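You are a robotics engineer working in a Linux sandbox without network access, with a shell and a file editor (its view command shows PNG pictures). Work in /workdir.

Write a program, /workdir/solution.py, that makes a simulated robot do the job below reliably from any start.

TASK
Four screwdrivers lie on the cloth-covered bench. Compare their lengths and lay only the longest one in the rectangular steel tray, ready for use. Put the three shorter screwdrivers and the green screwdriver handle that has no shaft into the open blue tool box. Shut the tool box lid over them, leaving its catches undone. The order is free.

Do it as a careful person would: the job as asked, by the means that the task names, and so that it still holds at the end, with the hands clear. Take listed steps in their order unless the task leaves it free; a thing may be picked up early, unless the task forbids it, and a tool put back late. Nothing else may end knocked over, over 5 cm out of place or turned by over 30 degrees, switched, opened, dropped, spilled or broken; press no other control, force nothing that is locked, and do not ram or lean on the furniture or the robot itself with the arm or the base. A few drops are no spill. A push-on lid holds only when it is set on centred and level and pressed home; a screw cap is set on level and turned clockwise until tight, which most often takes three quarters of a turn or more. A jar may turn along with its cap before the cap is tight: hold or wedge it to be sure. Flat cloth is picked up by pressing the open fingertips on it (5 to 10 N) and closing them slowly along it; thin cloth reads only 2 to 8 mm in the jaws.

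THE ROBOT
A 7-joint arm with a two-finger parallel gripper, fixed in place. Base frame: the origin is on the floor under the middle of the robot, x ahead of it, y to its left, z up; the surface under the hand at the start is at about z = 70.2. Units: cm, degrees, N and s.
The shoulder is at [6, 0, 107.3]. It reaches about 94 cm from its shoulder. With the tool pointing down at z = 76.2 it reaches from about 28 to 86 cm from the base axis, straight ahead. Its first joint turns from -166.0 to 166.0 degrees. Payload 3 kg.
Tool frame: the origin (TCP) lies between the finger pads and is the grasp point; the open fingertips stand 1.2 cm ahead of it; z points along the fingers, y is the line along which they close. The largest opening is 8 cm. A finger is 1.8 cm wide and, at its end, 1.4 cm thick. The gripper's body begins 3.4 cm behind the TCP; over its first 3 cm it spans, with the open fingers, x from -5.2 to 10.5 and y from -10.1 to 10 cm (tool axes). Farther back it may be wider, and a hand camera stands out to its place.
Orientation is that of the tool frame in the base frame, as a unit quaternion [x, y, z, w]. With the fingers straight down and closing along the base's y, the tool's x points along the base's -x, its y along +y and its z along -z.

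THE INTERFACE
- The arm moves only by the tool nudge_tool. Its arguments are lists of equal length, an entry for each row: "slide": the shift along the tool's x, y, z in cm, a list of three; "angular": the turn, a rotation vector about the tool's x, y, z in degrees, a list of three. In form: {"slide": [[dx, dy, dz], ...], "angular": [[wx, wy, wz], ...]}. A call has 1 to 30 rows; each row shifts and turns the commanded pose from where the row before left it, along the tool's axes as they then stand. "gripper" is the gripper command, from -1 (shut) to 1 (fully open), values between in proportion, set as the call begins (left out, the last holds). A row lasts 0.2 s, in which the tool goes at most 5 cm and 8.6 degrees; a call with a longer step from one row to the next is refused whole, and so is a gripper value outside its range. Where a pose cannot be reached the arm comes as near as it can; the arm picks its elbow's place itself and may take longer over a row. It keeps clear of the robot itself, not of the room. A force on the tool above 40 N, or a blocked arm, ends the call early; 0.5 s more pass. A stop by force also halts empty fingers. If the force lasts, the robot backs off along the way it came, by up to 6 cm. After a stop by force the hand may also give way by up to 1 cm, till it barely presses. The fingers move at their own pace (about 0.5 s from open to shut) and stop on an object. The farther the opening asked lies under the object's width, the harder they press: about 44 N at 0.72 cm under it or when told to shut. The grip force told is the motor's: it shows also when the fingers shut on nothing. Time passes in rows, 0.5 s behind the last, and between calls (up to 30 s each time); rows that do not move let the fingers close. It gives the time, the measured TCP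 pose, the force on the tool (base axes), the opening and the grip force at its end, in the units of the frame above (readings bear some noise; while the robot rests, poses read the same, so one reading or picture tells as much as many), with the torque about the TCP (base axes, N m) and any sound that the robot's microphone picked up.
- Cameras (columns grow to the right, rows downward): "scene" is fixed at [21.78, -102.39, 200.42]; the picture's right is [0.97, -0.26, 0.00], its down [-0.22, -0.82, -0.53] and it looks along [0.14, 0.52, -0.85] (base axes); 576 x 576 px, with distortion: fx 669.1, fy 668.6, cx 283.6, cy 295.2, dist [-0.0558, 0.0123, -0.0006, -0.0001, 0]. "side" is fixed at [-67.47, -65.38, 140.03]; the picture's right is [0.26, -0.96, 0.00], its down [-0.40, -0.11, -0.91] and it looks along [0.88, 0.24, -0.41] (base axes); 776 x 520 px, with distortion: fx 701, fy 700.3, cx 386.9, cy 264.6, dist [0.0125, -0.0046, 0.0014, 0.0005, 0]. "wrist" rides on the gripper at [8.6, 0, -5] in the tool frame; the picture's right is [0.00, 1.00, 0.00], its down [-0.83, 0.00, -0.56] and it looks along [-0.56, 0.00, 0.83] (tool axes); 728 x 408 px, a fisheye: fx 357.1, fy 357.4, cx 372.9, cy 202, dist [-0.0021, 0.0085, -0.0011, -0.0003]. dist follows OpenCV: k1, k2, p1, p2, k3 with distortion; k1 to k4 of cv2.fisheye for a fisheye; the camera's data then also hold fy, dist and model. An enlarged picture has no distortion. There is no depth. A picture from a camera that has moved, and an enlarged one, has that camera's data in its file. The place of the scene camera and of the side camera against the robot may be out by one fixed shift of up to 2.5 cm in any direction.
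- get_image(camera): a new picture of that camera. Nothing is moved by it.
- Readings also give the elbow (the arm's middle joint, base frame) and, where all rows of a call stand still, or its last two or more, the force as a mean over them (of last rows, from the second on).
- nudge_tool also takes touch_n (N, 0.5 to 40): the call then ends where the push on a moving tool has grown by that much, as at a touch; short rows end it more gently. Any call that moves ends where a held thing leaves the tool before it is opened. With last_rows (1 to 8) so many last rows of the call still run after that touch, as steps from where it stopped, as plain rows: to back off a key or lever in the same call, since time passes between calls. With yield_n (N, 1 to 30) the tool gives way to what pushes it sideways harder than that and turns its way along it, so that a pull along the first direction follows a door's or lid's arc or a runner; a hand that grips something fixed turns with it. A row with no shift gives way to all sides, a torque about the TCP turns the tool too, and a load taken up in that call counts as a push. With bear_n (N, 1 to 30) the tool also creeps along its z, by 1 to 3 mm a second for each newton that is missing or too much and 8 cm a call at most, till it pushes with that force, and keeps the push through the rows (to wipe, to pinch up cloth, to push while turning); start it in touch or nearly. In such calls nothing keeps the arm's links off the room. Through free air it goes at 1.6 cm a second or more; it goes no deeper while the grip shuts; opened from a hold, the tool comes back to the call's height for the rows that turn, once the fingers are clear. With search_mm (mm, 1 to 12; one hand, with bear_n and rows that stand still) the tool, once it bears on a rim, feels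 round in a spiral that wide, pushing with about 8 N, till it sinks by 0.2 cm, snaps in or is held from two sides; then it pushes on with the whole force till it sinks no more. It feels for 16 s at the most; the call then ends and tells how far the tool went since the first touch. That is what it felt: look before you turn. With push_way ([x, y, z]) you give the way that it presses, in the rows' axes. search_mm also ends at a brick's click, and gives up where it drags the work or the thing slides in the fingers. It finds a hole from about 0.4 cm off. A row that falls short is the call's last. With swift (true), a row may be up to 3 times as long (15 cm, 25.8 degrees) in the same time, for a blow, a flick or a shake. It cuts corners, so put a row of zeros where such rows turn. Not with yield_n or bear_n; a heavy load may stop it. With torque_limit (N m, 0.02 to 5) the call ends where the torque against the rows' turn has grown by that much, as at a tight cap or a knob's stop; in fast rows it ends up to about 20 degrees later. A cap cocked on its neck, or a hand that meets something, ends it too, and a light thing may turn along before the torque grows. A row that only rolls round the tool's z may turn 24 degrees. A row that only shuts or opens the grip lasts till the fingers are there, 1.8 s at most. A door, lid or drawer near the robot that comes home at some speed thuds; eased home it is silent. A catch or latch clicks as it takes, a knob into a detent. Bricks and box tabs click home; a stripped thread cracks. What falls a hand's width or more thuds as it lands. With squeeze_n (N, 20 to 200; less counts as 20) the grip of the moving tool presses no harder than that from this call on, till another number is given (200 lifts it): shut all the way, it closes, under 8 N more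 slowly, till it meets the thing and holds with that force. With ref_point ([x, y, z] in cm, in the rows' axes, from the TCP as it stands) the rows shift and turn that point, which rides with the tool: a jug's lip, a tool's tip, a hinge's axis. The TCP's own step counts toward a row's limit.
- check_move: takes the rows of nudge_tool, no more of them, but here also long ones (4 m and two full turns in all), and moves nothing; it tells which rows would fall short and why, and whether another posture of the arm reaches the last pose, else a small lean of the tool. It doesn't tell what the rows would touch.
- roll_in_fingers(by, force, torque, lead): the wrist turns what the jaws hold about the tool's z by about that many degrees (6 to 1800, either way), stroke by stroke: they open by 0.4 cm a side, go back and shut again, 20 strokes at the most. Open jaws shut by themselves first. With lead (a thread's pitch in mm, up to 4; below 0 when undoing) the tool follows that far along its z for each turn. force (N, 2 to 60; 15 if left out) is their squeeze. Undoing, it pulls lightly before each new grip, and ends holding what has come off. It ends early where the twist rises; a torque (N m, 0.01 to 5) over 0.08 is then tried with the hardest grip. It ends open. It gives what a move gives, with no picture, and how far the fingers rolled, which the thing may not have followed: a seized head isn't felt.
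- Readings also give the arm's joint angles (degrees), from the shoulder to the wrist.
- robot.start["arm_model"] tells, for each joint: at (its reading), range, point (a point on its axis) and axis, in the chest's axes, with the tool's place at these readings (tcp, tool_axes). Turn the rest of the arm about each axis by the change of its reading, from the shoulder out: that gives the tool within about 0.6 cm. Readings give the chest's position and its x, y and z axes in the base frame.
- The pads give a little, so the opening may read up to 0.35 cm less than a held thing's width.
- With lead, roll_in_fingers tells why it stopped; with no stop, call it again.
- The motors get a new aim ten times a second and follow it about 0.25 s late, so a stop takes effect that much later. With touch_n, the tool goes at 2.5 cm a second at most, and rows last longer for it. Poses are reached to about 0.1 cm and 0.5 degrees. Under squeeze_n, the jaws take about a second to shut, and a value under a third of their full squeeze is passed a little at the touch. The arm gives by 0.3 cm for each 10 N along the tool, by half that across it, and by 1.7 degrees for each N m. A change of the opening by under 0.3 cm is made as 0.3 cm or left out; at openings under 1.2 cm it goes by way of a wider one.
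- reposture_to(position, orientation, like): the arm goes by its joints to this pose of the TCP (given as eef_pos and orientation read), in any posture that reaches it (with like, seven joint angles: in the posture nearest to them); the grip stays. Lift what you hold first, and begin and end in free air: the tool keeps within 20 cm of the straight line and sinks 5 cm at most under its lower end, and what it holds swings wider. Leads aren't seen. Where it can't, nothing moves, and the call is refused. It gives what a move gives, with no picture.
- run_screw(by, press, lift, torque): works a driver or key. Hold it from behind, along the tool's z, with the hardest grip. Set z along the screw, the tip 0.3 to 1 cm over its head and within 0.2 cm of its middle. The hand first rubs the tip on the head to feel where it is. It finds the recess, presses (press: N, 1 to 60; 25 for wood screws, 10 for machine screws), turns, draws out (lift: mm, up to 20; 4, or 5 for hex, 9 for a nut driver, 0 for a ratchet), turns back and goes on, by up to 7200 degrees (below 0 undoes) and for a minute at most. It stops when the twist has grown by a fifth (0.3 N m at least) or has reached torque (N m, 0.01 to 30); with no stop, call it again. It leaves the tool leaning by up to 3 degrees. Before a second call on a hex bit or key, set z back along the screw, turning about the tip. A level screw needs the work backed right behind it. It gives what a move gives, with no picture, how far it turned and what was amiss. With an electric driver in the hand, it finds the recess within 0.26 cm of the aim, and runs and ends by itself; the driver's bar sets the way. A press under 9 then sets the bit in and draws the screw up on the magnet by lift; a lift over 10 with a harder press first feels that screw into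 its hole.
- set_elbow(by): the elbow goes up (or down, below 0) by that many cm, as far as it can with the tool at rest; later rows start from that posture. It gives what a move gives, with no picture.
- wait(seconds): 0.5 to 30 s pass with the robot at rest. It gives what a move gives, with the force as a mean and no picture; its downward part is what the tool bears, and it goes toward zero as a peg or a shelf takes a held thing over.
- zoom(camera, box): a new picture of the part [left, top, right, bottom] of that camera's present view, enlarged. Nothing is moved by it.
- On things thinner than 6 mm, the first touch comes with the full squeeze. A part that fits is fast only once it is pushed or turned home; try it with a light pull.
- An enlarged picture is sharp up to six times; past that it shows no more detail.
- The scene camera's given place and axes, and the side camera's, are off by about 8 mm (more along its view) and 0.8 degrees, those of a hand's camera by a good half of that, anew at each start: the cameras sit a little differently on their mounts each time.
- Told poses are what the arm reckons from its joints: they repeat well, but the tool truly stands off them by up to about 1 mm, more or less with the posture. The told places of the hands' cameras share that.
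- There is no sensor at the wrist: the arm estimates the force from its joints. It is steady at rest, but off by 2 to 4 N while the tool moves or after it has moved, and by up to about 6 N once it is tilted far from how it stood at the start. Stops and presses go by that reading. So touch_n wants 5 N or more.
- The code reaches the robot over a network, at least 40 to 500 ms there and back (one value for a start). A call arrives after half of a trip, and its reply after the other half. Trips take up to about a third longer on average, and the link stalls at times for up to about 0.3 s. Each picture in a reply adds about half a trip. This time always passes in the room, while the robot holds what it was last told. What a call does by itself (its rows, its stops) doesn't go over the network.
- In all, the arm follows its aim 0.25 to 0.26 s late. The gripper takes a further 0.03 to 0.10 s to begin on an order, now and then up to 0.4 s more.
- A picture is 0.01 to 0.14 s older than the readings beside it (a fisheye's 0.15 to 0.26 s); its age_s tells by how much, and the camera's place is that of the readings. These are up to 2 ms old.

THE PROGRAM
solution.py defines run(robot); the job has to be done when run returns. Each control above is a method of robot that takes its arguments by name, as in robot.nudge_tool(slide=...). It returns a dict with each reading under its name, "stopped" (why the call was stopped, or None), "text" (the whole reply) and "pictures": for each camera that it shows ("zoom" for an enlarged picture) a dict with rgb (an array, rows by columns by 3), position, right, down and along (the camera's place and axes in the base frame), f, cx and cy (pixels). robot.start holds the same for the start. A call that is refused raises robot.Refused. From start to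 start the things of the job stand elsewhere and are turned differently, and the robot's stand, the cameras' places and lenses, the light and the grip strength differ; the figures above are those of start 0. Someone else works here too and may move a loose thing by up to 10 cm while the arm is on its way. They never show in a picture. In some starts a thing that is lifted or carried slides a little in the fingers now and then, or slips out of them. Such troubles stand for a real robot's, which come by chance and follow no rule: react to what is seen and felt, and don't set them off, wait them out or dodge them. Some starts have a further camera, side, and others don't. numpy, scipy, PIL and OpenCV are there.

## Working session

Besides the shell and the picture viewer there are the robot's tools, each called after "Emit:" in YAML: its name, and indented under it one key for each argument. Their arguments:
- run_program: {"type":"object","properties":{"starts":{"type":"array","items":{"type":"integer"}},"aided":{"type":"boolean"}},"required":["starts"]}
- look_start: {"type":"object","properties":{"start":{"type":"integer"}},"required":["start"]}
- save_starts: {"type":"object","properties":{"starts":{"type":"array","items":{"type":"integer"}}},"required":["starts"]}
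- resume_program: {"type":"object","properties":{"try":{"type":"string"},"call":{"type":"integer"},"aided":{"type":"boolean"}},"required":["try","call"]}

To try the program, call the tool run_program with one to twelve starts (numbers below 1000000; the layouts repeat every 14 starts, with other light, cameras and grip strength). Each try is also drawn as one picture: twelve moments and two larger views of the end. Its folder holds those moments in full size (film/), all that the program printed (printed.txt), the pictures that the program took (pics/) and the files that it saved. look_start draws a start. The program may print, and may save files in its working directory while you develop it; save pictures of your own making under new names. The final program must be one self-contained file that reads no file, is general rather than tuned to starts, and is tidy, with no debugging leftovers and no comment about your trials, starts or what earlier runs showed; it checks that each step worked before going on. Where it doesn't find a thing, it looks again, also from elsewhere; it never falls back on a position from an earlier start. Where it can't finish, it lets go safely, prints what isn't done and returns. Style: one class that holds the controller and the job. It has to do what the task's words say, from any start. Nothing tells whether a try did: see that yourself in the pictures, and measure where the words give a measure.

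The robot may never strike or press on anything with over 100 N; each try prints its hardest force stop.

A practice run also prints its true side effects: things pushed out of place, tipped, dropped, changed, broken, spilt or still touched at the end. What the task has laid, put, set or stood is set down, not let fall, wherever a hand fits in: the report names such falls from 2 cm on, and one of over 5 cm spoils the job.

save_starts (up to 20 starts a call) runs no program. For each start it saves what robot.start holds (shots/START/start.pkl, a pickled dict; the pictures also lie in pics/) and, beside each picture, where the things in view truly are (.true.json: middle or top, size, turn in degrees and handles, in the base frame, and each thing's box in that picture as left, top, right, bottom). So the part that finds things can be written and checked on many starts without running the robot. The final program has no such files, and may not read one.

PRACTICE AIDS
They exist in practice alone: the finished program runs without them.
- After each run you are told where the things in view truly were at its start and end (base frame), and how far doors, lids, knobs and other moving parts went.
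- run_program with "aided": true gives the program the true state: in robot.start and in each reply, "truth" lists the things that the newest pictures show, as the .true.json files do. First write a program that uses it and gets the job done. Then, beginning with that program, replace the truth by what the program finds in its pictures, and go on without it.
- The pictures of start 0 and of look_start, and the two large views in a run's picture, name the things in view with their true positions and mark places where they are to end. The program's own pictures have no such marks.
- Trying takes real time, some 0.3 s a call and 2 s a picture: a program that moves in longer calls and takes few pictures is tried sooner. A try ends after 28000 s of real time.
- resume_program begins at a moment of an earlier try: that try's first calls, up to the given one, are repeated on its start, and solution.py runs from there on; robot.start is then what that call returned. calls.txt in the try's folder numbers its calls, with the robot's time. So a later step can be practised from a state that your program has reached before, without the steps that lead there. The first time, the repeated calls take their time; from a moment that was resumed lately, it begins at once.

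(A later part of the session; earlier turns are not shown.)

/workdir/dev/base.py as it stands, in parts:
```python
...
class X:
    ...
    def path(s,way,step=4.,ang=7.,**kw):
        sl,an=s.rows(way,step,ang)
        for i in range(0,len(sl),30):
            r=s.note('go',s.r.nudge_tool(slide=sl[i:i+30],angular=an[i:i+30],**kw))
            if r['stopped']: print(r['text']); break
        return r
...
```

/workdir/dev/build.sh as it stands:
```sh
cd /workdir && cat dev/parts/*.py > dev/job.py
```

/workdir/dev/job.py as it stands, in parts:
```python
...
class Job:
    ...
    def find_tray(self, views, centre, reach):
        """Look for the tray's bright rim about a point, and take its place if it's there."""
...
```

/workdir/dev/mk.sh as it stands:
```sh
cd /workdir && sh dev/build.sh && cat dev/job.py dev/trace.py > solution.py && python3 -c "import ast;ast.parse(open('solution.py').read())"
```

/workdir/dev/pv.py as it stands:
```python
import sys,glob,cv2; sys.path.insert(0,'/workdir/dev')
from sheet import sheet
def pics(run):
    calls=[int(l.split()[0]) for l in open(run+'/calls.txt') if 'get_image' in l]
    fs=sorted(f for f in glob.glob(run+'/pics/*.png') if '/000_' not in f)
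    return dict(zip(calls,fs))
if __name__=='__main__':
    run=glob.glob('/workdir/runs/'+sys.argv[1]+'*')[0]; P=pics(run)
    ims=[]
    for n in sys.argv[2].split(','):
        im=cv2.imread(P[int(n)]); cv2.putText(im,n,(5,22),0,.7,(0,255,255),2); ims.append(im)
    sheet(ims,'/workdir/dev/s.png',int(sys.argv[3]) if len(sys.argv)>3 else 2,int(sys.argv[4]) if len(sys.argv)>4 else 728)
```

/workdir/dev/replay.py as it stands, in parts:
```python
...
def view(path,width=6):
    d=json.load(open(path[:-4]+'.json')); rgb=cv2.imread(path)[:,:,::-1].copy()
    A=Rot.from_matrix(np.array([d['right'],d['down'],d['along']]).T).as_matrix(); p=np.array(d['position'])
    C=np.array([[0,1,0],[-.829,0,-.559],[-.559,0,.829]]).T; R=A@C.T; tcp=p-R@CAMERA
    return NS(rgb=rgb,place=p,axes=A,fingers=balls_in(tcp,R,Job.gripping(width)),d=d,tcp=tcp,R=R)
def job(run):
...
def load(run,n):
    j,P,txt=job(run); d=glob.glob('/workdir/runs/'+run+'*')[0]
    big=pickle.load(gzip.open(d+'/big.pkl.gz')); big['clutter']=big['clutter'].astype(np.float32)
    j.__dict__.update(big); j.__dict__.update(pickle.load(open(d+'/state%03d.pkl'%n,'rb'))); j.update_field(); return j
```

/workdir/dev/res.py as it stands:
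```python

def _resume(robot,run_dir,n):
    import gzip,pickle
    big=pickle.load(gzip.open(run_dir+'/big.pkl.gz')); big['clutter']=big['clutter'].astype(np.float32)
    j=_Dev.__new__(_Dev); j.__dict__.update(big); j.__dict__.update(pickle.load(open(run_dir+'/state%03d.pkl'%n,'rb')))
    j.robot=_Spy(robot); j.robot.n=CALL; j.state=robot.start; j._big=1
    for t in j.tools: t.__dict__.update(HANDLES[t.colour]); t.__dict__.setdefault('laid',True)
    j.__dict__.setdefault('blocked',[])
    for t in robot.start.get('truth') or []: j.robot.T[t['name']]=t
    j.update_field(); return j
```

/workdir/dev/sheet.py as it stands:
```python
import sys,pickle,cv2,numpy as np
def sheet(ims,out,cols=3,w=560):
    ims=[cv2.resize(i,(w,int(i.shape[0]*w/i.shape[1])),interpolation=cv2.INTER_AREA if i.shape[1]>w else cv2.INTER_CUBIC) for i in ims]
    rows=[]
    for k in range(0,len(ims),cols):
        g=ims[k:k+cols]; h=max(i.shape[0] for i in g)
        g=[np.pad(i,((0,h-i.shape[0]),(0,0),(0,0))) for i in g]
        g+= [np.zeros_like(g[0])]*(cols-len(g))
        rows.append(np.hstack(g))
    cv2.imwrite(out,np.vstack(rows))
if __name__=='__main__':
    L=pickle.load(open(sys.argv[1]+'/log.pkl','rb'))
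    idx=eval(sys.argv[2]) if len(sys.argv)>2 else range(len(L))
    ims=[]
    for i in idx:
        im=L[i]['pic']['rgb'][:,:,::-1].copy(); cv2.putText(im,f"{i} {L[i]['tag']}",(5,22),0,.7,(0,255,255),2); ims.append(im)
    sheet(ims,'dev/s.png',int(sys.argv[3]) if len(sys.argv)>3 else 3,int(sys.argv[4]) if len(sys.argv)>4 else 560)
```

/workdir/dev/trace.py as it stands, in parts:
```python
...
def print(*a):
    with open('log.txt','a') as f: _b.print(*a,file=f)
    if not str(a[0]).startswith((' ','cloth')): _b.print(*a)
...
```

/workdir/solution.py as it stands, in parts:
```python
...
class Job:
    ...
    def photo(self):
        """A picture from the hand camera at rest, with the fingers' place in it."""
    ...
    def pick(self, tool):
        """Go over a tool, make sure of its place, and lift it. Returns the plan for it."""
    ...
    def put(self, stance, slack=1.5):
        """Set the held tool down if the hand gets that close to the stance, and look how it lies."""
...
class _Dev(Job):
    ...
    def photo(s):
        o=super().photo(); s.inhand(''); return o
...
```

Emit:
run_program:
  starts: [79,81,76,70,74,82,93,77]
  aided: true

```text
start 79: the program ran to its end; ended at 532 s after 227 calls; force stops 0; side effects: none; picture: runs/019_start79/film.png
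truly, at the start (base frame, cm): large screwdriver middle [21.8, -28.1, 71.5], turned -95.0 degrees; tool tray top [54.0, -27.2, 70.6], turned 0.0 degrees; thin screwdriver middle [31.6, -33.4, 70.9], turned 80.0 degrees; short screwdriver middle [39.7, -11.7, 71.1], turned 161.0 degrees; stubby screwdriver middle [46.7, -43.1, 71.8], turned -109.0 degrees; screwdriver handle middle [30.7, -58.4, 71.3], turned -13.0 degrees; tool box lid middle [64.6, 8.3, 87.6], turned to 105.0 degrees (shut 0.0, open 105.0)
truly, at the end (base frame, cm): large screwdriver middle [53.9, -27.3, 71.9], turned 23.0 degrees; tool tray top [54.0, -27.2, 70.6], turned 0.0 degrees; thin screwdriver middle [79.8, 13.9, 71.3], turned -33.0 degrees; short screwdriver middle [80.6, 9.9, 71.5], turned -37.0 degrees; stubby screwdriver middle [79.3, 1.7, 72.2], turned -32.0 degrees; screwdriver handle middle [77.9, 7.3, 71.7], turned 149.0 degrees; tool box lid middle [80.3, 9.5, 83.8], turned to -0.0 degrees (shut 0.0, open 105.0); spray bottle trigger middle [51.8, 21.9, 92.7], turned to -0.0 degrees (shut 0.0, open 20.0); kitchen scale tare button middle [60.1, 40.0, 89.9], slid to -0.0 (shut 0.0, open 0.2); spray bottle middle [55.0, 20.0, 83.7], turned -30.0 degrees; kitchen scale middle [68.7, 45.5, 88.9], turned -90.0 degrees
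truly, parts that move: tool box lid turns from 0 (shut) to 105 (open) degrees: 105 at the start, -0 to 105 on the way, -0 at the end; spray bottle trigger turns from 0 (shut) to 20 (open) degrees: -0 at the start, -0 to -0 on the way, -0 at the end; kitchen scale tare button slides from 0 (shut) to 2 (open) mm: -0 at the start, -0 to -0 on the way, -0 at the end; tool box left catch turns from 0 (shut) to 80 (open) degrees: 80 at the start, 80 to 80 on the way, 80 at the end; tool box right catch turns from 0 (shut) to 80 (open) degrees: 80 at the start, 80 to 80 on the way, 80 at the end; top right chest drawer slides from 0 (shut) to 343 (open) mm: 0 at the start, 0 to 0 on the way, 0 at the end
end 227 531.5 820.01 [-0.02, 0.21, 0.08, -0.4, 0.09, -0.24] 70.2

start 81: the program ran to its end; ended at 498 s after 227 calls; force stops 0; side effects: none; picture: runs/019_start81/film.png
truly, at the start (base frame, cm): large screwdriver middle [27.4, -41.9, 71.5], turned 102.0 degrees; tool tray top [60.1, -29.5, 70.6], turned -102.0 degrees; thin screwdriver middle [25.8, -24.9, 70.9], turned -168.0 degrees; toolbox top [79.0, 6.0, 70.6], turned -90.0 degrees; short screwdriver middle [32.1, -13.9, 71.1], turned -138.0 degrees; stubby screwdriver middle [48.2, -62.2, 71.8], turned -130.0 degrees; screwdriver handle middle [26.6, -68.7, 71.3], turned 170.0 degrees; tool box lid middle [92.7, 6.0, 88.8], turned to 92.6 degrees (shut 0.0, open 105.0)
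truly, at the end (base frame, cm): large screwdriver middle [59.9, -29.8, 71.9], turned -125.0 degrees; tool tray top [60.1, -29.5, 70.6], turned -101.0 degrees; thin screwdriver middle [78.0, 12.2, 71.3], turned 17.0 degrees; short screwdriver middle [78.0, 7.1, 71.5], turned 10.0 degrees; stubby screwdriver middle [80.3, -2.1, 72.2], turned 35.0 degrees; screwdriver handle middle [78.2, 2.9, 71.7], turned -145.0 degrees; tool box lid middle [78.9, 6.0, 83.8], turned to -0.0 degrees (shut 0.0, open 105.0); spray bottle trigger middle [51.8, 20.9, 92.7], turned to -0.0 degrees (shut 0.0, open 20.0); kitchen scale tare button middle [60.1, 40.0, 89.9], slid to -0.0 (shut 0.0, open 0.2); spray bottle middle [55.0, 19.0, 83.7], turned -30.0 degrees; kitchen scale middle [68.7, 45.5, 88.9], turned -90.0 degrees; bulb switch rocker middle [86.8, 0.0, 134.3], turned to 7.0 degrees (shut -7.0, open 7.0); tool box left catch middle [67.5, 15.9, 76.7], turned to 80.0 degrees (shut 0.0, open 80.0)
truly, parts that move: tool box lid turns from 0 (shut) to 105 (open) degrees: 92.6 at the start, -0 to 92.8 on the way, -0 at the end; tool box right catch turns from 0 (shut) to 80 (open) degrees: 80 at the start, 80 to 80 on the way, 80 at the end; spray bottle trigger turns from 0 (shut) to 20 (open) degrees: -0 at the start, -0 to -0 on the way, -0 at the end; tool box left catch turns from 0 (shut) to 80 (open) degrees: 80 at the start, 80 to 80 on the way, 80 at the end; kitchen scale tare button slides from 0 (shut) to 2 (open) mm: -0 at the start, -0 to -0 on the way, -0 at the end; bulb switch rocker turns from -7 (shut) to 7 (open) degrees: 7 at the start, 7 to 7 on the way, 7 at the end
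end 227 497.6 750.23 [-0.37, -0.23, 0.09, 0.23, 0.03, 0.05] 70.2

start 76: the program ran to its end; ended at 591 s after 254 calls; force stops 0; side effects: none; picture: runs/019_start76/film.png
truly, at the start (base frame, cm): large screwdriver middle [28.8, -21.7, 71.5], turned -110.0 degrees; tool tray top [62.8, -28.9, 70.6], turned 179.0 degrees; thin screwdriver middle [37.2, -34.4, 70.9], turned 91.0 degrees; toolbox top [84.0, 5.3, 70.6], turned -90.0 degrees; short screwdriver middle [45.5, -11.3, 71.1], turned -165.0 degrees; stubby screwdriver middle [59.5, -52.3, 71.8], turned -69.0 degrees; screwdriver handle middle [45.2, -64.4, 71.3], turned 81.0 degrees; tool box lid middle [97.7, 5.3, 88.8], turned to 92.6 degrees (shut 0.0, open 105.0)
truly, at the end (base frame, cm): large screwdriver middle [62.5, -29.1, 71.9], turned -157.0 degrees; tool tray top [62.8, -28.9, 70.6], turned 179.0 degrees; thin screwdriver middle [83.9, 10.8, 71.3], turned -5.0 degrees; short screwdriver middle [82.4, 6.6, 71.5], turned -9.0 degrees; stubby screwdriver middle [85.4, -4.0, 72.2], turned -57.0 degrees; screwdriver handle middle [84.8, 1.8, 71.7], turned 162.0 degrees; tool box lid middle [84.0, 4.9, 83.8], turned to -0.0 degrees (shut 0.0, open 105.0); spray bottle trigger middle [56.8, 20.0, 92.7], turned to -0.0 degrees (shut 0.0, open 20.0); spray bottle middle [60.0, 18.2, 83.7], turned -30.0 degrees; kitchen scale tare button middle [65.1, 45.0, 89.9], slid to -0.0 (shut 0.0, open 0.2); bulb switch rocker middle [91.8, 5.0, 134.3], turned to 7.0 degrees (shut -7.0, open 7.0); tool box left catch middle [72.5, 14.6, 76.7], turned to 80.0 degrees (shut 0.0, open 80.0); kitchen scale middle [73.7, 50.5, 88.9], turned -90.0 degrees
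truly, parts that move: tool box lid turns from 0 (shut) to 105 (open) degrees: 92.6 at the start, -0 to 92.8 on the way, -0 at the end; spray bottle trigger turns from 0 (shut) to 20 (open) degrees: -0 at the start, -0 to -0 on the way, -0 at the end; tool box right catch turns from 0 (shut) to 80 (open) degrees: 80 at the start, 80 to 80 on the way, 80 at the end; tool box left catch turns from 0 (shut) to 80 (open) degrees: 80 at the start, 80 to 80 on the way, 80 at the end; kitchen scale tare button slides from 0 (shut) to 2 (open) mm: -0 at the start, -0 to -0 on the way, -0 at the end; bulb switch rocker turns from -7 (shut) to 7 (open) degrees: 7 at the start, 7 to 7 on the way, 7 at the end
end 254 590.9 845.47 [-0.47, 0.07, -0.07, -0.03, -0.13, 0.12] 70.2

start 70: the program ran to its end; ended at 495 s after 218 calls; force stops 0; side effects: none; picture: runs/019_start70/film.png
truly, at the start (base frame, cm): large screwdriver middle [29.1, -29.9, 71.5], turned -89.0 degrees; tool tray top [61.0, -30.1, 70.6], turned -88.0 degrees; thin screwdriver middle [43.9, -55.8, 70.9], turned 155.0 degrees; toolbox top [84.0, 1.4, 70.6], turned -90.0 degrees; short screwdriver middle [39.6, -18.2, 71.1], turned 43.0 degrees; stubby screwdriver middle [39.9, -70.4, 71.8], turned 115.0 degrees; screwdriver handle middle [29.9, -61.0, 71.3], turned -30.0 degrees; tool box lid middle [97.7, 1.4, 88.8], turned to 92.6 degrees (shut 0.0, open 105.0); spray bottle trigger middle [56.8, 16.2, 92.7], turned to -0.0 degrees (shut 0.0, open 20.0)
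truly, at the end (base frame, cm): large screwdriver middle [60.5, -30.8, 71.9], turned 67.0 degrees; tool tray top [61.0, -30.1, 70.6], turned -88.0 degrees; thin screwdriver middle [83.7, 7.8, 71.3], turned -6.0 degrees; short screwdriver middle [83.0, 1.6, 71.5], turned 165.0 degrees; stubby screwdriver middle [83.1, -7.8, 72.2], turned 147.0 degrees; screwdriver handle middle [83.9, -3.4, 71.7], turned 157.0 degrees; tool box lid middle [83.7, 1.1, 83.8], turned to -0.0 degrees (shut 0.0, open 105.0); spray bottle trigger middle [56.8, 16.2, 92.7], turned to -0.0 degrees (shut 0.0, open 20.0); kitchen scale tare button middle [65.1, 35.0, 89.9], slid to -0.0 (shut 0.0, open 0.2); spray bottle middle [60.0, 14.4, 83.7], turned -30.0 degrees; kitchen scale middle [73.7, 40.5, 88.9], turned -90.0 degrees; tool box left catch middle [72.4, 11.0, 76.7], turned to 80.0 degrees (shut 0.0, open 80.0)
truly, parts that move: tool box lid turns from 0 (shut) to 105 (open) degrees: 92.6 at the start, -0 to 92.7 on the way, -0 at the end; spray bottle trigger turns from 0 (shut) to 20 (open) degrees: -0 at the start, -0 to -0 on the way, -0 at the end; tool box right catch turns from 0 (shut) to 80 (open) degrees: 80 at the start, 80 to 80 on the way, 80 at the end; tool box left catch turns from 0 (shut) to 80 (open) degrees: 80 at the start, 80 to 80 on the way, 80 at the end; kitchen scale tare button slides from 0 (shut) to 2 (open) mm: -0 at the start, -0 to -0 on the way, -0 at the end
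end 218 494.5 741.91 [0.24, -0.06, 0.8, 0.16, 0.02, -0.23] 70.2

start 74: the program ran to its end; ended at 444 s after 216 calls; force stops 0; side effects: none; picture: runs/019_start74/film.png
truly, at the start (base frame, cm): large screwdriver middle [21.4, -36.2, 71.5], turned 86.0 degrees; tool tray top [56.0, -30.0, 70.6], turned -88.0 degrees; thin screwdriver middle [38.7, -37.1, 70.9], turned -20.0 degrees; toolbox top [79.0, 1.5, 70.6], turned -90.0 degrees; short screwdriver middle [38.8, -19.1, 71.1], turned 0.0 degrees; stubby screwdriver middle [37.0, -61.5, 71.8], turned -30.0 degrees; screwdriver handle middle [38.6, -71.7, 71.3], turned -118.0 degrees; tool box lid middle [92.7, 1.5, 88.8], turned to 92.6 degrees (shut 0.0, open 105.0)
truly, at the end (base frame, cm): large screwdriver middle [55.9, -30.1, 71.9], turned -112.0 degrees; tool tray top [56.0, -30.0, 70.6], turned -88.0 degrees; thin screwdriver middle [78.5, 7.3, 71.3], turned 9.0 degrees; short screwdriver middle [77.8, 2.9, 71.5], turned 10.0 degrees; stubby screwdriver middle [76.7, -5.4, 72.2], turned -5.0 degrees; screwdriver handle middle [79.5, -1.8, 71.7], turned -18.0 degrees; tool box lid middle [78.6, 1.4, 83.8], turned to -0.0 degrees (shut 0.0, open 105.0); spray bottle trigger middle [51.8, 16.4, 92.7], turned to -0.0 degrees (shut 0.0, open 20.0); kitchen scale tare button middle [60.1, 40.0, 89.9], slid to -0.0 (shut 0.0, open 0.2); spray bottle middle [55.0, 14.5, 83.7], turned -30.0 degrees; tool box left catch middle [67.4, 11.4, 76.7], turned to 80.0 degrees (shut 0.0, open 80.0); kitchen scale middle [68.7, 45.5, 88.9], turned -90.0 degrees
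truly, parts that move: tool box lid turns from 0 (shut) to 105 (open) degrees: 92.6 at the start, -0 to 92.7 on the way, -0 at the end; spray bottle trigger turns from 0 (shut) to 20 (open) degrees: -0 at the start, -0 to -0 on the way, -0 at the end; tool box right catch turns from 0 (shut) to 80 (open) degrees: 80 at the start, 80 to 80 on the way, 80 at the end; tool box left catch turns from 0 (shut) to 80 (open) degrees: 80 at the start, 80 to 80 on the way, 80 at the end; kitchen scale tare button slides from 0 (shut) to 2 (open) mm: -0 at the start, -0 to -0 on the way, -0 at the end
end 216 444.0 720.58 [-0.04, 0.11, -0.69, -0.22, -0.37, 0.28] 70.2

start 82: the program ran to its end; ended at 565 s after 247 calls; force stops 0; side effects: none; picture: runs/019_start82/film.png
truly, at the start (base frame, cm): large screwdriver middle [37.2, -30.5, 71.5], turned 84.0 degrees; tool tray top [59.4, -30.0, 70.6], turned -89.0 degrees; thin screwdriver middle [31.1, -49.3, 70.9], turned 140.0 degrees; toolbox top [84.0, -0.1, 70.6], turned -90.0 degrees; short screwdriver middle [43.3, -22.0, 71.1], turned 87.0 degrees; stubby screwdriver middle [37.6, -77.5, 71.8], turned 151.0 degrees; screwdriver handle middle [45.2, -47.4, 71.3], turned -63.0 degrees; tool box lid middle [97.7, -0.1, 88.8], turned to 92.6 degrees (shut 0.0, open 105.0)
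truly, at the end (base frame, cm): large screwdriver middle [59.1, -30.8, 71.9], turned 68.0 degrees; tool tray top [59.4, -30.0, 70.6], turned -89.0 degrees; thin screwdriver middle [83.3, 6.0, 71.3], turned 12.0 degrees; toolbox top [84.0, 0.0, 70.6], turned -90.0 degrees; short screwdriver middle [82.8, 1.2, 71.5], turned 1.0 degrees; stubby screwdriver middle [83.4, -8.7, 72.2], turned 151.0 degrees; screwdriver handle middle [84.6, -3.5, 71.7], turned 160.0 degrees; tool box lid middle [83.8, 0.0, 83.8], turned to -0.0 degrees (shut 0.0, open 105.0); spray bottle trigger middle [56.8, 14.8, 92.7], turned to -0.0 degrees (shut 0.0, open 20.0); spray bottle middle [60.0, 12.9, 83.7], turned -30.0 degrees; kitchen scale tare button middle [65.1, 40.0, 89.9], slid to -0.0 (shut 0.0, open 0.2); tool box left catch middle [72.5, 9.9, 76.7], turned to 80.0 degrees (shut 0.0, open 80.0); kitchen scale middle [73.7, 45.5, 88.9], turned -90.0 degrees
truly, parts that move: tool box lid turns from 0 (shut) to 105 (open) degrees: 92.6 at the start, -0 to 92.9 on the way, -0 at the end; spray bottle trigger turns from 0 (shut) to 20 (open) degrees: -0 at the start, -0 to -0 on the way, -0 at the end; tool box right catch turns from 0 (shut) to 80 (open) degrees: 80 at the start, 80 to 80 on the way, 80 at the end; tool box left catch turns from 0 (shut) to 80 (open) degrees: 80 at the start, 80 to 80 on the way, 80 at the end; kitchen scale tare button slides from 0 (shut) to 2 (open) mm: -0 at the start, -0 to -0 on the way, -0 at the end
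The blue tool: it slipped out of the fingers.
end 247 564.4 812.27 [0.28, -0.12, 0.37, -0.37, -0.03, -0.06] 70.2

start 93: the program ran to its end; ended at 609 s after 252 calls; force stops 0; side effects: none; picture: runs/019_start93/film.png
truly, at the start (base frame, cm): large screwdriver middle [21.8, -28.1, 71.5], turned -95.0 degrees; tool tray top [54.0, -27.2, 70.6], turned 0.0 degrees; thin screwdriver middle [31.6, -33.4, 70.9], turned 80.0 degrees; short screwdriver middle [39.7, -11.7, 71.1], turned 161.0 degrees; stubby screwdriver middle [46.7, -43.1, 71.8], turned -109.0 degrees; screwdriver handle middle [30.7, -58.4, 71.3], turned -13.0 degrees; tool box lid middle [64.6, 8.3, 87.6], turned to 105.0 degrees (shut 0.0, open 105.0); spray bottle trigger middle [51.8, 21.9, 92.7], turned to -0.0 degrees (shut 0.0, open 20.0); spray bottle middle [55.0, 20.0, 83.7], turned -30.0 degrees; kitchen scale tare button middle [60.1, 40.0, 89.9], slid to -0.0 (shut 0.0, open 0.2)
truly, at the end (base frame, cm): large screwdriver middle [53.4, -27.0, 71.9], turned -26.0 degrees; tool tray top [54.0, -27.2, 70.6], turned 0.0 degrees; thin screwdriver middle [79.3, 12.4, 71.3], turned -27.0 degrees; short screwdriver middle [80.1, 9.7, 71.5], turned -30.0 degrees; stubby screwdriver middle [79.1, 1.2, 72.2], turned -38.0 degrees; screwdriver handle middle [78.6, 6.9, 71.7], turned 144.0 degrees; tool box lid middle [80.3, 9.5, 83.8], turned to -0.0 degrees (shut 0.0, open 105.0); spray bottle trigger middle [51.8, 21.9, 92.7], turned to -0.0 degrees (shut 0.0, open 20.0); kitchen scale tare button middle [60.1, 40.0, 89.9], slid to -0.0 (shut 0.0, open 0.2); spray bottle middle [55.0, 20.0, 83.7], turned -30.0 degrees; kitchen scale middle [68.7,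 45.5, 88.9], turned -90.0 degrees; bulb switch rocker middle [86.8, 0.0, 134.3], turned to 7.0 degrees (shut -7.0, open 7.0)
truly, parts that move: tool box lid turns from 0 (shut) to 105 (open) degrees: 105 at the start, -0 to 105 on the way, -0 at the end; spray bottle trigger turns from 0 (shut) to 20 (open) degrees: -0 at the start, -0 to -0 on the way, -0 at the end; kitchen scale tare button slides from 0 (shut) to 2 (open) mm: -0 at the start, -0 to -0 on the way, -0 at the end; bulb switch rocker turns from -7 (shut) to 7 (open) degrees: 7 at the start, 7 to 7 on the way, 7 at the end; tool box left catch turns from 0 (shut) to 80 (open) degrees: 80 at the start, 80 to 80 on the way, 80 at the end; top right chest drawer slides from 0 (shut) to 343 (open) mm: 0 at the start, 0 to 0 on the way, 0 at the end; tool box right catch turns from 0 (shut) to 80 (open) degrees: 80 at the start, 80 to 80 on the way, 80 at the end
The blue tool: it slipped out of the fingers.
end 252 608.6 899.76 [-0.03, -0.09, -0.1, 0.49, 0.28, 0.03] 70.2

start 77: the program ran to its end; ended at 532 s after 255 calls; force stops 0; side effects: none; picture: runs/019_start77/film.png
truly, at the start (base frame, cm): large screwdriver middle [30.7, -10.9, 71.5], turned -122.0 degrees; tool tray top [57.2, -16.9, 70.6], turned -92.0 degrees; thin screwdriver middle [45.5, -13.3, 70.9], turned 82.0 degrees; toolbox top [81.1, 19.0, 70.6], turned -90.0 degrees; short screwdriver middle [50.2, 5.4, 71.1], turned -180.0 degrees; stubby screwdriver middle [49.1, -42.3, 71.8], turned -30.0 degrees; screwdriver handle middle [38.9, -57.5, 71.3], turned 110.0 degrees; tool box lid middle [96.6, 19.0, 87.6], turned to 105.0 degrees (shut 0.0, open 105.0); spray bottle trigger middle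 [53.9, 33.8, 92.7], turned to -0.0 degrees (shut 0.0, open 20.0); spray bottle middle [57.1, 32.0, 83.7], turned -30.0 degrees; steel parts dish middle [30.6, 27.0, 72.3], turned -90.0 degrees; grease brush middle [42.1, 20.0, 70.8], turned -78.0 degrees
truly, at the end (base frame, cm): large screwdriver middle [57.3, -17.0, 71.9], turned -115.0 degrees; tool tray top [57.2, -16.9, 70.6], turned -92.0 degrees; thin screwdriver middle [80.6, 24.6, 71.3], turned 11.0 degrees; short screwdriver middle [79.7, 20.7, 71.5], turned 22.0 degrees; stubby screwdriver middle [79.7, 10.9, 72.2], turned 148.0 degrees; screwdriver handle middle [81.9, 15.7, 71.7], turned 21.0 degrees; tool box lid middle [81.0, 18.7, 83.8], turned to -0.0 degrees (shut 0.0, open 105.0); spray bottle trigger middle [53.9, 33.8, 92.7], turned to -0.0 degrees (shut 0.0, open 20.0); spray bottle middle [57.1, 32.0, 83.7], turned -30.0 degrees; kitchen scale tare button middle [65.1, 55.0, 89.9], slid to -0.0 (shut 0.0, open 0.2); tool box left catch middle [69.6, 28.6, 76.7], turned to 80.0 degrees (shut 0.0, open 80.0); grease tin middle [55.1, 18.0, 71.6], turned -80.0 degrees
truly, parts that move: tool box lid turns from 0 (shut) to 105 (open) degrees: 105 at the start, -0 to 105 on the way, -0 at the end; spray bottle trigger turns from 0 (shut) to 20 (open) degrees: -0 at the start, -0 to -0 on the way, -0 at the end; tool box right catch turns from 0 (shut) to 80 (open) degrees: 80 at the start, 80 to 80 on the way, 80 at the end; tool box left catch turns from 0 (shut) to 80 (open) degrees: 80 at the start, 80 to 80 on the way, 80 at the end; kitchen scale tare button slides from 0 (shut) to 2 (open) mm: -0 at the start, -0 to -0 on the way, -0 at the end
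The blue tool: it slipped out of the fingers.
end 255 531.7 820.65 [0.08, 0.26, -0.69, -0.01, -0.43, 0.4] 70.2
```

```bash
cd /workdir; python3 dev/ev.py 019 | cut -c1-175 | grep -v "^end"; for s in 82 93 77; do grep -B4 -A3 slipped runs/019_start$s/log.txt | cut -c1-190; echo; done
```

```text
== 019_start70
  inhand  116 [-0.2, -0.1, -0.3] 32 1.75 | shut 110 1.96 32.9 [
   STOP 205 nudge_tool stopped in row 29: the held thing left the tool [74.02, -8.89, 82.13] [-1.2, -1.6, 0.1] 0.53
== 019_start74
== 019_start76
  plan 165 blue [27.3, 31.4, 28.0, 28.9] pick [6.1, 25.3, 0.6, 0.9, 33.4] [-52.0, 45.0, 9.0] 1.3 put [83.4, -0.7, 75.6] [-27.0, 24.0, -10.0] fall 1.67 gap 0.94 43
  find 175 blue 1 0.81 [59.09, -50.26] -53.0 ([0.1, 0.3, 0.1], 16)
  plan 183 blue [27.3, 33.8, 31.1, 31.1] pick [4.6, 26.9, 0.8, 0.8, 23.1] [-52.0, 45.0, 6.0] 1.19 put [83.6, -0.6, 75.5] [-27.0, 25.0, -11.0] fall 1.66 gap 0.76 43
  inhand  201 [-0.1, -1.1, -0.0] 23 3.85 | shut 193 3.91 26.1 [
      T 203 stubby screwdriver [85.5, -3.4, 74.1] -> [85.0, -3.6, 72.2] -58.0 0
   STOP 241 nudge_tool stopped in row 26: the held thing left the tool [74.75, -4.93, 85.73] [-2.2, 0.2, -0.7] 0.13
== 019_start77
  plan 111 red [28.5, 29.0, 33.7, 31.6] pick [-1.5, 0.1, 0.8, 0.7, 25.6] [180.0, -20.0, -2.0] 0.48 put [76.8, 20.2, 72.6] [23.0, -14.0, 4.0] fall 0.59 gap 0.35 32
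   STOP 133 nudge_tool stopped in row 9: force [76.8, 20.21, 72.89] [1.5, -1.8, 1.0] 1.73
   STOP 177 nudge_tool stopped in row 4: the held thing left the tool [46.74, -40.89, 75.21] [1.2, -1.2, -1.8] 0.0
The blue tool: it slipped out of the fingers.
  tight way 177 [19.0, 0.0] [0.0, 0.0] 10.14 0.82
   STOP 242 nudge_tool stopped in row 24: the held thing left the tool [72.49, 8.85, 87.92] [0.0, -1.2, -0.7] 1.22
== 019_start79
  plan 79 brown [35.3, 49.1, 46.8, 33.5] pick [-0.2, -0.1, 0.9, 0.8, 1.1] [-100.0, 4.0, 0.0] 4.16 put [76.5, 16.4, 75.7] [147.0, 22.0, 5.0] fall 2.18 gap 0.72 28
      T 97 thin screwdriver [79.7, 14.1, 73.6] -> [79.9, 14.0, 71.3] -33.0 0
  plan 101 red [30.7, 41.9, 34.5, 28.0] pick [1.7, 1.3, 0.7, 0.8, 2.2] [-18.0, 0.0, -2.0] 2.18 put [77.8, 12.1, 75.2] [153.0, 20.0, 2.0] fall 1.85 gap 0.81 32
      T 123 short screwdriver [80.5, 10.7, 73.4] -> [80.6, 9.9, 71.5] -37.0 0
  plan 127 green [42.7, 41.9, 35.3, 35.6] pick [1.2, -0.7, 0.7, 0.8, -3.5] [-13.0, 18.0, 1.0] 14.12 put [78.2, 7.4, 74.1] [147.0, 18.0, 5.0] fall 1.72 gap 0.5 39
      T 149 screwdriver handle [78.0, 7.4, 73.4] -> [77.9, 7.4, 71.7] 149.0 0
  plan 153 blue [20.3, 34.0, 24.1, 18.5] pick [1.9, 0.1, 0.8, 0.8, -2.1] [67.0, -1.0, -2.0] 2.36 put [78.1, 3.7, 75.6] [148.0, 19.0, 6.0] fall 1.7 gap 1.03 32
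      T 175 stubby screwdriver [80.0, 2.4, 74.2] -> [79.4, 1.8, 72.2] -32.0 22
  tight way 179 [0.0, 0.0] [0.0, 0.0] 14.87 0.99 9.0 1.05 7.47 0.72 6.14 0.78
  lidplan 206 [60.9, 53.2, 56.3, 50.4] 26.82 [65.26, 18.28, 98.34] [-176.0, 21.0, 0.0] [-176.0, -16.0, 0.0]
== 019_start81
   STOP 174 nudge_tool stopped in row 10: force [78.01, -3.25, 72.85] [-0.8, -1.5, 2.2] 3.53
   STOP 214 nudge_tool stopped in row 23: the held thing left the tool [70.69, -3.73, 88.41] [-0.3, 0.0, 0.1] 1.67
== 019_start82
  find 62 yellow 1 1.09 [36.66, -35.43] 84.0 ([0.9, 0.0, -0.0], 0)
  inhand  70 [-0.8, 0.0, -0.0] 0 2.82 | shut 65 2.82 35.8 [0
  find 98 brown 1 0.4 [80.37, 5.36] 12.06 ([0.4, -0.0, 0.0], 0)
   STOP 160 nudge_tool stopped in row 4: the held thing left the tool [39.88, -78.5, 77.04] [0.6, 0.0, -1.5] 0.0
The blue tool: it slipped out of the fingers.
== 019_start93
  find 64 yellow 1 0.67 [22.25, -22.85] -95.0 ([0.6, -0.0, -0.0], 0)
  plan 81 brown [35.3, 44.7, 43.6, 33.5] pick [-0.1, 0.3, 0.8, 0.8, -2.9] [-100.0, 4.0, 0.0] 4.14 put [76.5, 16.6, 75.6] [147.0, 21.0, 6.0] fall 2.12 gap 0.74 32
      T 99 thin screwdriver [79.8, 14.5, 73.5] -> [79.1, 12.1, 71.3] -32.0 180
  plan 103 red [30.7, 41.4, 34.3, 30.4] pick [2.6, -0.6, 0.9, 0.8, 2.5] [-20.0, -0.0, -3.0] 2.28 put [77.3, 10.2, 75.4] [152.0, 21.0, 5.0] fall 2.02 gap 0.6 32
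  inhand  122 [-0.4, -0.0, -0.5] 41 1.69 | shut 115 1.95 24.8 [
      T 124 short screwdriver [79.3, 9.0, 73.2] -> [80.2, 9.9, 71.5] -30.0 120
  plan 128 green [51.4, 47.9, 34.2, 35.6] pick [0.7, -0.8, 0.9, 0.7, -17.7] [-13.0, 7.0, 1.0] 11.08 put [78.4, 7.0, 74.2] [145.0, 21.0, 2.0] fall 1.73 gap 0.59 9
  plan 156 blue [20.3, 38.4, 24.6, 18.7] pick [3.9, -0.6, 0.8, 0.8, -0.5] [65.0, -2.0, -4.0] 2.12 put [78.1, 3.5, 75.6] [149.0, 19.0, 7.0] fall 1.73 gap 0.96 32
   STOP 169 nudge_tool stopped in row 6: the held thing left the tool [46.67, -40.0, 77.94] [0.8, -1.7, -2.2] 0.0
The blue tool: it slipped out of the fingers.
  plan 180 blue [20.2, 33.3, 23.9, 18.5] pick [1.2, -0.2, 0.8, 0.8, -0.8] [75.0, -1.0, -1.0] 1.33 put [77.9, 3.4, 75.5] [149.0, 20.0, 6.0] fall 1.7 gap 0.84 32
      T 200 stubby screwdriver [79.8, 2.2, 74.2] -> [79.2, 1.3, 72.3] -39.0 19
  lidplan 231 [60.7, 53.2, 56.1, 50.3] 26.75 [65.25, 18.22, 98.36] [-176.0, 19.0, 0.0] [-176.0, -16.0, 0.0]
  plan 146 blue [24.3, 10.9, 34.7, 13.7] pick [5.9, -9.5, 0.7, 0.8, 23.1] [-42.0, 29.0, -7.0] 13.59 put [85.5, -9.5, 73.1] [-32.0, 32.0, -11.0] fall 0.3 gap 0.41 45
  find 156 blue 1 0.93 [39.08, -78.42] 150.0 ([0.4, 0.1, 0.1], -1)
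  shut 159 3.67 35.7 [-0.2, 1.8, -1.1]
   STOP 160 nudge_tool stopped in row 4: the held thing left the tool; the commanded pose is now the measured one [39.88, -78.5, 77.04] [0.6, 0.0, -1.5] 0.0
The blue tool: it slipped out of the fingers.
  find 170 blue 3 1.02 [39.51, -78.5] 148.0 ([0.0, 0.2, 0.1], -1)
  length blue 8.1
  plan 170 blue [22.7, 11.6, 36.2, 14.3] pick [5.2, -13.3, 0.8, 0.8, 23.1] [-43.0, 28.0, -6.0] 13.63 put [85.2, -9.5, 73.1] [-30.0, 30.0, -11.0] fall 0.3 gap 0.42 45

  tight way 158 [0.0, 0.0] [13.0, 9.0] 33.88 0.69 10.15 0.72 7.57 2.36
  find 165 blue 1 0.86 [47.24, -41.76] -110.0 ([0.7, 0.1, 0.1], -1)
  shut 168 3.54 25.2 [0.2, -0.3, 1.9]
   STOP 169 nudge_tool stopped in row 6: the held thing left the tool; the commanded pose is now the measured one [46.67, -40.0, 77.94] [0.8, -1.7, -2.2] 0.0
The blue tool: it slipped out of the fingers.
  find 180 blue 3 0.96 [48.09, -39.66] -105.0 ([0.0, 0.0, 0.1], -2)
  length blue 9.5
  plan 180 blue [20.2, 33.3, 23.9, 18.5] pick [1.2, -0.2, 0.8, 0.8, -0.8] [75.0, -1.0, -1.0] 1.33 put [77.9, 3.4, 75.5] [149.0, 20.0, 6.0] fall 1.7 gap 0.84 32

  plan 165 blue [7.1, 4.4, 9.3, 4.0] pick [-0.1, -0.1, 0.8, 0.8, 4.3] [149.0, 8.0, 0.0] 2.93 put [80.4, 10.0, 73.2] [-144.0, 16.0, 7.0] fall 0.66 gap 0.58 39
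  find 173 blue 1 0.84 [47.74, -41.44] -30.0 ([0.5, 0.1, 0.1], 0)
  shut 176 3.5 22.8 [1.4, -1.9, -1.3]
   STOP 177 nudge_tool stopped in row 4: the held thing left the tool; the commanded pose is now the measured one [46.74, -40.89, 75.21] [1.2, -1.2, -1.8] 0.0
The blue tool: it slipped out of the fingers.
  tight way 177 [19.0, 0.0] [0.0, 0.0] 10.14 0.82
  find 188 blue 3 0.94 [46.78, -41.31] -25.0 ([-0.1, -0.0, 0.1], 3)
  length blue 8.1
```

```bash
cd /workdir; sh dev/mk.sh; cat dev/res.py >> solution.py; cat >> solution.py <<'E'
CALL=173
def run(robot):
    j=_resume(robot,'/workdir/runs/019_start77',165); t=j.tools[4]; t.grip=(1.2,1.25)
    plan=j.pick(t); j.photo(); j.put(t.source)
E
python3 dev/pv.py 019_start77 173,181; cp dev/s.png /tmp/a.png
```

```text
(no output)
```

Emit:
resume_program:
  try: "019_start77"
  call: 173
  aided: true

```text
start 77: the program crashed; ended at 395 s after 9 calls; force stops 0; side effects: none; picture: runs/020_start77/film.png
truly, at the start (base frame, cm): large screwdriver middle [30.7, -10.9, 71.5], turned -122.0 degrees; tool tray top [57.2, -16.9, 70.6], turned -92.0 degrees; thin screwdriver middle [45.5, -13.3, 70.9], turned 82.0 degrees; toolbox top [81.1, 19.0, 70.6], turned -90.0 degrees; short screwdriver middle [50.2, 5.4, 71.1], turned -180.0 degrees; stubby screwdriver middle [49.1, -42.3, 71.8], turned -30.0 degrees; screwdriver handle middle [38.9, -57.5, 71.3], turned 110.0 degrees; tool box lid middle [96.6, 19.0, 87.6], turned to 105.0 degrees (shut 0.0, open 105.0); spray bottle trigger middle [53.9, 33.8, 92.7], turned to -0.0 degrees (shut 0.0, open 20.0); spray bottle middle [57.1, 32.0, 83.7], turned -30.0 degrees; steel parts dish middle [30.6, 27.0, 72.3], turned -90.0 degrees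; grease brush middle [42.1, 20.0, 70.8], turned -78.0 degrees
truly, at the end (base frame, cm): large screwdriver middle [57.3, -17.0, 71.9], turned -115.0 degrees; tool tray top [57.2, -16.9, 70.6], turned -92.0 degrees; thin screwdriver middle [80.5, 24.8, 71.3], turned 11.0 degrees; toolbox top [81.1, 19.0, 70.6], turned -90.0 degrees; short screwdriver middle [79.6, 21.0, 71.5], turned 22.0 degrees; stubby screwdriver middle [48.7, -42.6, 71.8], turned -34.0 degrees; screwdriver handle middle [81.8, 16.0, 71.7], turned 20.0 degrees; tool box lid middle [96.6, 19.0, 87.6], turned to 105.0 degrees (shut 0.0, open 105.0); steel tray middle [57.2, -16.9, 71.6], turned -92.0 degrees; striped rag middle [82.1, -48.2, 95.3], its own corners [[78.7, -29.8, 94.2], [74.8, -60.9, 94.3], [92.6, -59.7, 94.3], [93.4, -40.6, 94.2]], 63% lying open; cable lock middle [86.4, -32.6, 95.1], turned -98.0 degrees
truly, parts that move: tool box lid turns from 0 (shut) to 105 (open) degrees: 105 at the start, 105 to 105 on the way, 105 at the end; spray bottle trigger turns from 0 (shut) to 20 (open) degrees: -0 at the start, -0 to -0 on the way, -0 at the end; tool box right catch turns from 0 (shut) to 80 (open) degrees: 80 at the start, 80 to 80 on the way, 80 at the end; tool box left catch turns from 0 (shut) to 80 (open) degrees: 80 at the start, 80 to 80 on the way, 80 at the end; kitchen scale tare button slides from 0 (shut) to 2 (open) mm: -0 at the start, -0 to -0 on the way, -0 at the end
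Traceback (most recent call last):
  File "solution.py", line 1235, in run
    plan=j.pick(t); j.photo(); j.put(t.source)
  File "solution.py", line 1031, in pick
    self.glide([pick.near, hover.tcp], pick.axes, 20)
    ~~~~~~~~~~^^^^^^^^^^^^^^^^^^^^^^^^^^^^^^^^^^^^^^^
  File "solution.py", line 1202, in glide
    o=super().glide(*a)
  File "solution.py", line 911, in glide
    if self.command(self.robot.nudge_tool, slide=slides[first:first + 30],
       ~~~~~~~~~~~~^^^^^^^^^^^^^^^^^^^^^^^^^^^^^^^^^^^^^^^^^^^^^^^^^^^^^^^
  File "solution.py", line 1207, in command
    return super().command(c,**k)
           ~~~~~~~~~~~~~~~^^^^^^^
  File "solution.py", line 876, in command
    raise RuntimeError('it slipped out of the fingers')
RuntimeError: it slipped out of the fingers
```

```bash
cd /workdir; ls shots | tr '\n' ' '; cat > /tmp/a.py <<'E'
import sys,glob,json,re,numpy as np
N={'yellow':'large screwdriver','brown':'thin screwdriver','red':'short screwdriver','green':'screwdriver handle','blue':'stubby screwdriver'}
H=dict(yellow=11,brown=7.2,red=6.7,green=9.2,blue=5.3)
for d in sorted(glob.glob('runs/01[0579]*')):
    n=int(d.split('start')[1]); T={}
    for f in glob.glob('shots/%d/pics/*.true.json'%(n%14)):
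        x=json.load(open(f)); x=x if isinstance(x,list) else x.get('things',x)
        for t in x: T[t['name']]=t
    txt=open((glob.glob(d+'/log.txt')+[d+'/printed.txt'])[0]).read(); out=[]
    for m in re.finditer(r'find \d+ (\w+) 16 \S+ (\[.*?\])',txt):
        t=T.get(N[m[1]])
        if t:
            y=np.radians(t['yaw']); c=np.array(t['centre'][:2])-(t['size'][0]-H[m[1]])/2*np.array([np.cos(y),np.sin(y)]); out.append(round(float(np.linalg.norm(c-eval(m[2]))),1))
    m=re.search(r'tray \d+ \S+ (\[.*?\])',txt); t=T.get('tool tray') or T.get('steel tray')
    if m and t: out.append(round(float(np.linalg.norm(np.subtract(eval(m[1])[:2],(t.get('centre') or t.get('top'))[:2]))),1))
    print(n,out,end='; ')
E
python3 /tmp/a.py
```

```text
0 1 10 11 12 13 14 15 16 17 18 19 2 3 4 5 6 7 8 9 56 [0.1, 0.7, 0.1, 0.2, 0.1, 0.1]; 57 [0.1, 0.1, 0.1, 0.1, 0.7, 0.1]; 58 [0.2, 0.1, 0.1, 0.3, 0.2, 0.1]; 59 [0.1, 0.3, 0.2, 0.2, 0.7, 0.1]; 60 [0.1, 0.2, 0.2, 0.2, 0.1, 0.2]; 61 [0.0, 0.2, 0.1, 0.4, 0.2, 0.1]; 62 [0.1, 0.0, 0.1, 0.4, 0.2, 0.0]; 63 [0.2, 0.3, 0.2, 0.5, 0.2, 0.2]; 64 [0.1, 0.1, 0.1, 0.1, 0.2, 0.1]; 65 [0.1, 0.1, 0.1, 0.1, 0.3, 0.2]; 66 [0.1, 0.3, 0.2, 0.2, 0.1, 0.1]; 67 [0.2, 0.2, 0.2, 0.4, 0.3, 0.2]; 68 [0.1, 0.1, 0.1, 0.2, 0.2, 0.2]; 69 [0.1, 0.1, 0.1, 0.2, 0.2, 0.2]; 70 [0.0, 0.5, 0.1, 0.1, 0.3, 0.2]; 74 [0.1, 0.1, 0.1, 0.3, 0.1, 0.1]; 76 [0.1, 0.0, 0.1, 0.5, 0.2, 0.0]; 77 [0.1, 0.1, 0.0, 0.2, 0.1, 0.0]; 79 [0.1, 0.2, 0.1, 0.2, 0.1, 0.1]; 81 [0.2, 0.1, 0.3, 0.5, 0.2, 0.2]; 82 [0.2, 0.1, 0.1, 0.2, 0.1, 0.1]; 93 [0.1, 0.1, 0.1, 0.2, 0.1, 0.1]; 
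```

```bash
cd /workdir; cat > /tmp/a.py <<'E'
import sys; sys.path.insert(0,'/workdir/dev')
from replay import *
ims=[]
for d in sorted(glob.glob('/workdir/runs/01[579]*')):
    run=d.split('/')[-1]; j,P,txt=job(run)
    s=pickle.load(open(sorted(glob.glob(d+'/state*.pkl'))[0],'rb')); j.box,j.tray,j.tools=s['box'],s['tray'],s['tools']
    n=int(re.search(r'inhand +(\d+)',txt)[1]); v=view(P[n],2.8); p,y=j.tray.place.copy(),j.tray.yaw
    j.find_tray([v],p+[5,-5,0],12); sc,q,yy=j.dbg
    print(run[-2:],'%.2f'%sc,(q-p)[:2].round(1),round((yy-y+90)%180-90),end=' | ')
    if len(ims)<4: ims.append(cv2.resize(v.rgb[...,::-1],None,fx=.5,fy=.5))
cv2.imwrite('/tmp/a.png',np.hstack(ims))
E
python3 /tmp/a.py
```

```text
58 0.41 [-0.2 -0.1] 0 | 59 0.44 [ 0.2 -0. ] 0 | 60 0.33 [0.  0.1] 0 | 61 0.30 [-0.1  0. ] 0 | 62 0.31 [-0.2 -0.1] 0 | 63 0.36 [0.1 0.2] -1 | 64 0.32 [0.3 1.5] 0 | 65 0.42 [-0.2  0.2] 1 | 66 0.31 [0.1 0.1] 0 | 67 0.38 [-0.1 -0.1] 0 | 68 0.33 [-0.1  0.4] 1 | 69 0.36 [0.1 0.2] 0 | 70 0.32 [-0.1  0.3] 0 | 74 0.30 [-0.1 -0.1] 0 | 76 0.27 [-0.2  0.2] 1 | 77 0.39 [-0.1  0. ] 0 | 79 0.36 [0.2 0.1] 0 | 81 0.40 [0. 0.] 1 | 82 0.28 [-0.1  0.3] 1 | 93 0.55 [0.2 0.1] 0 | 
```

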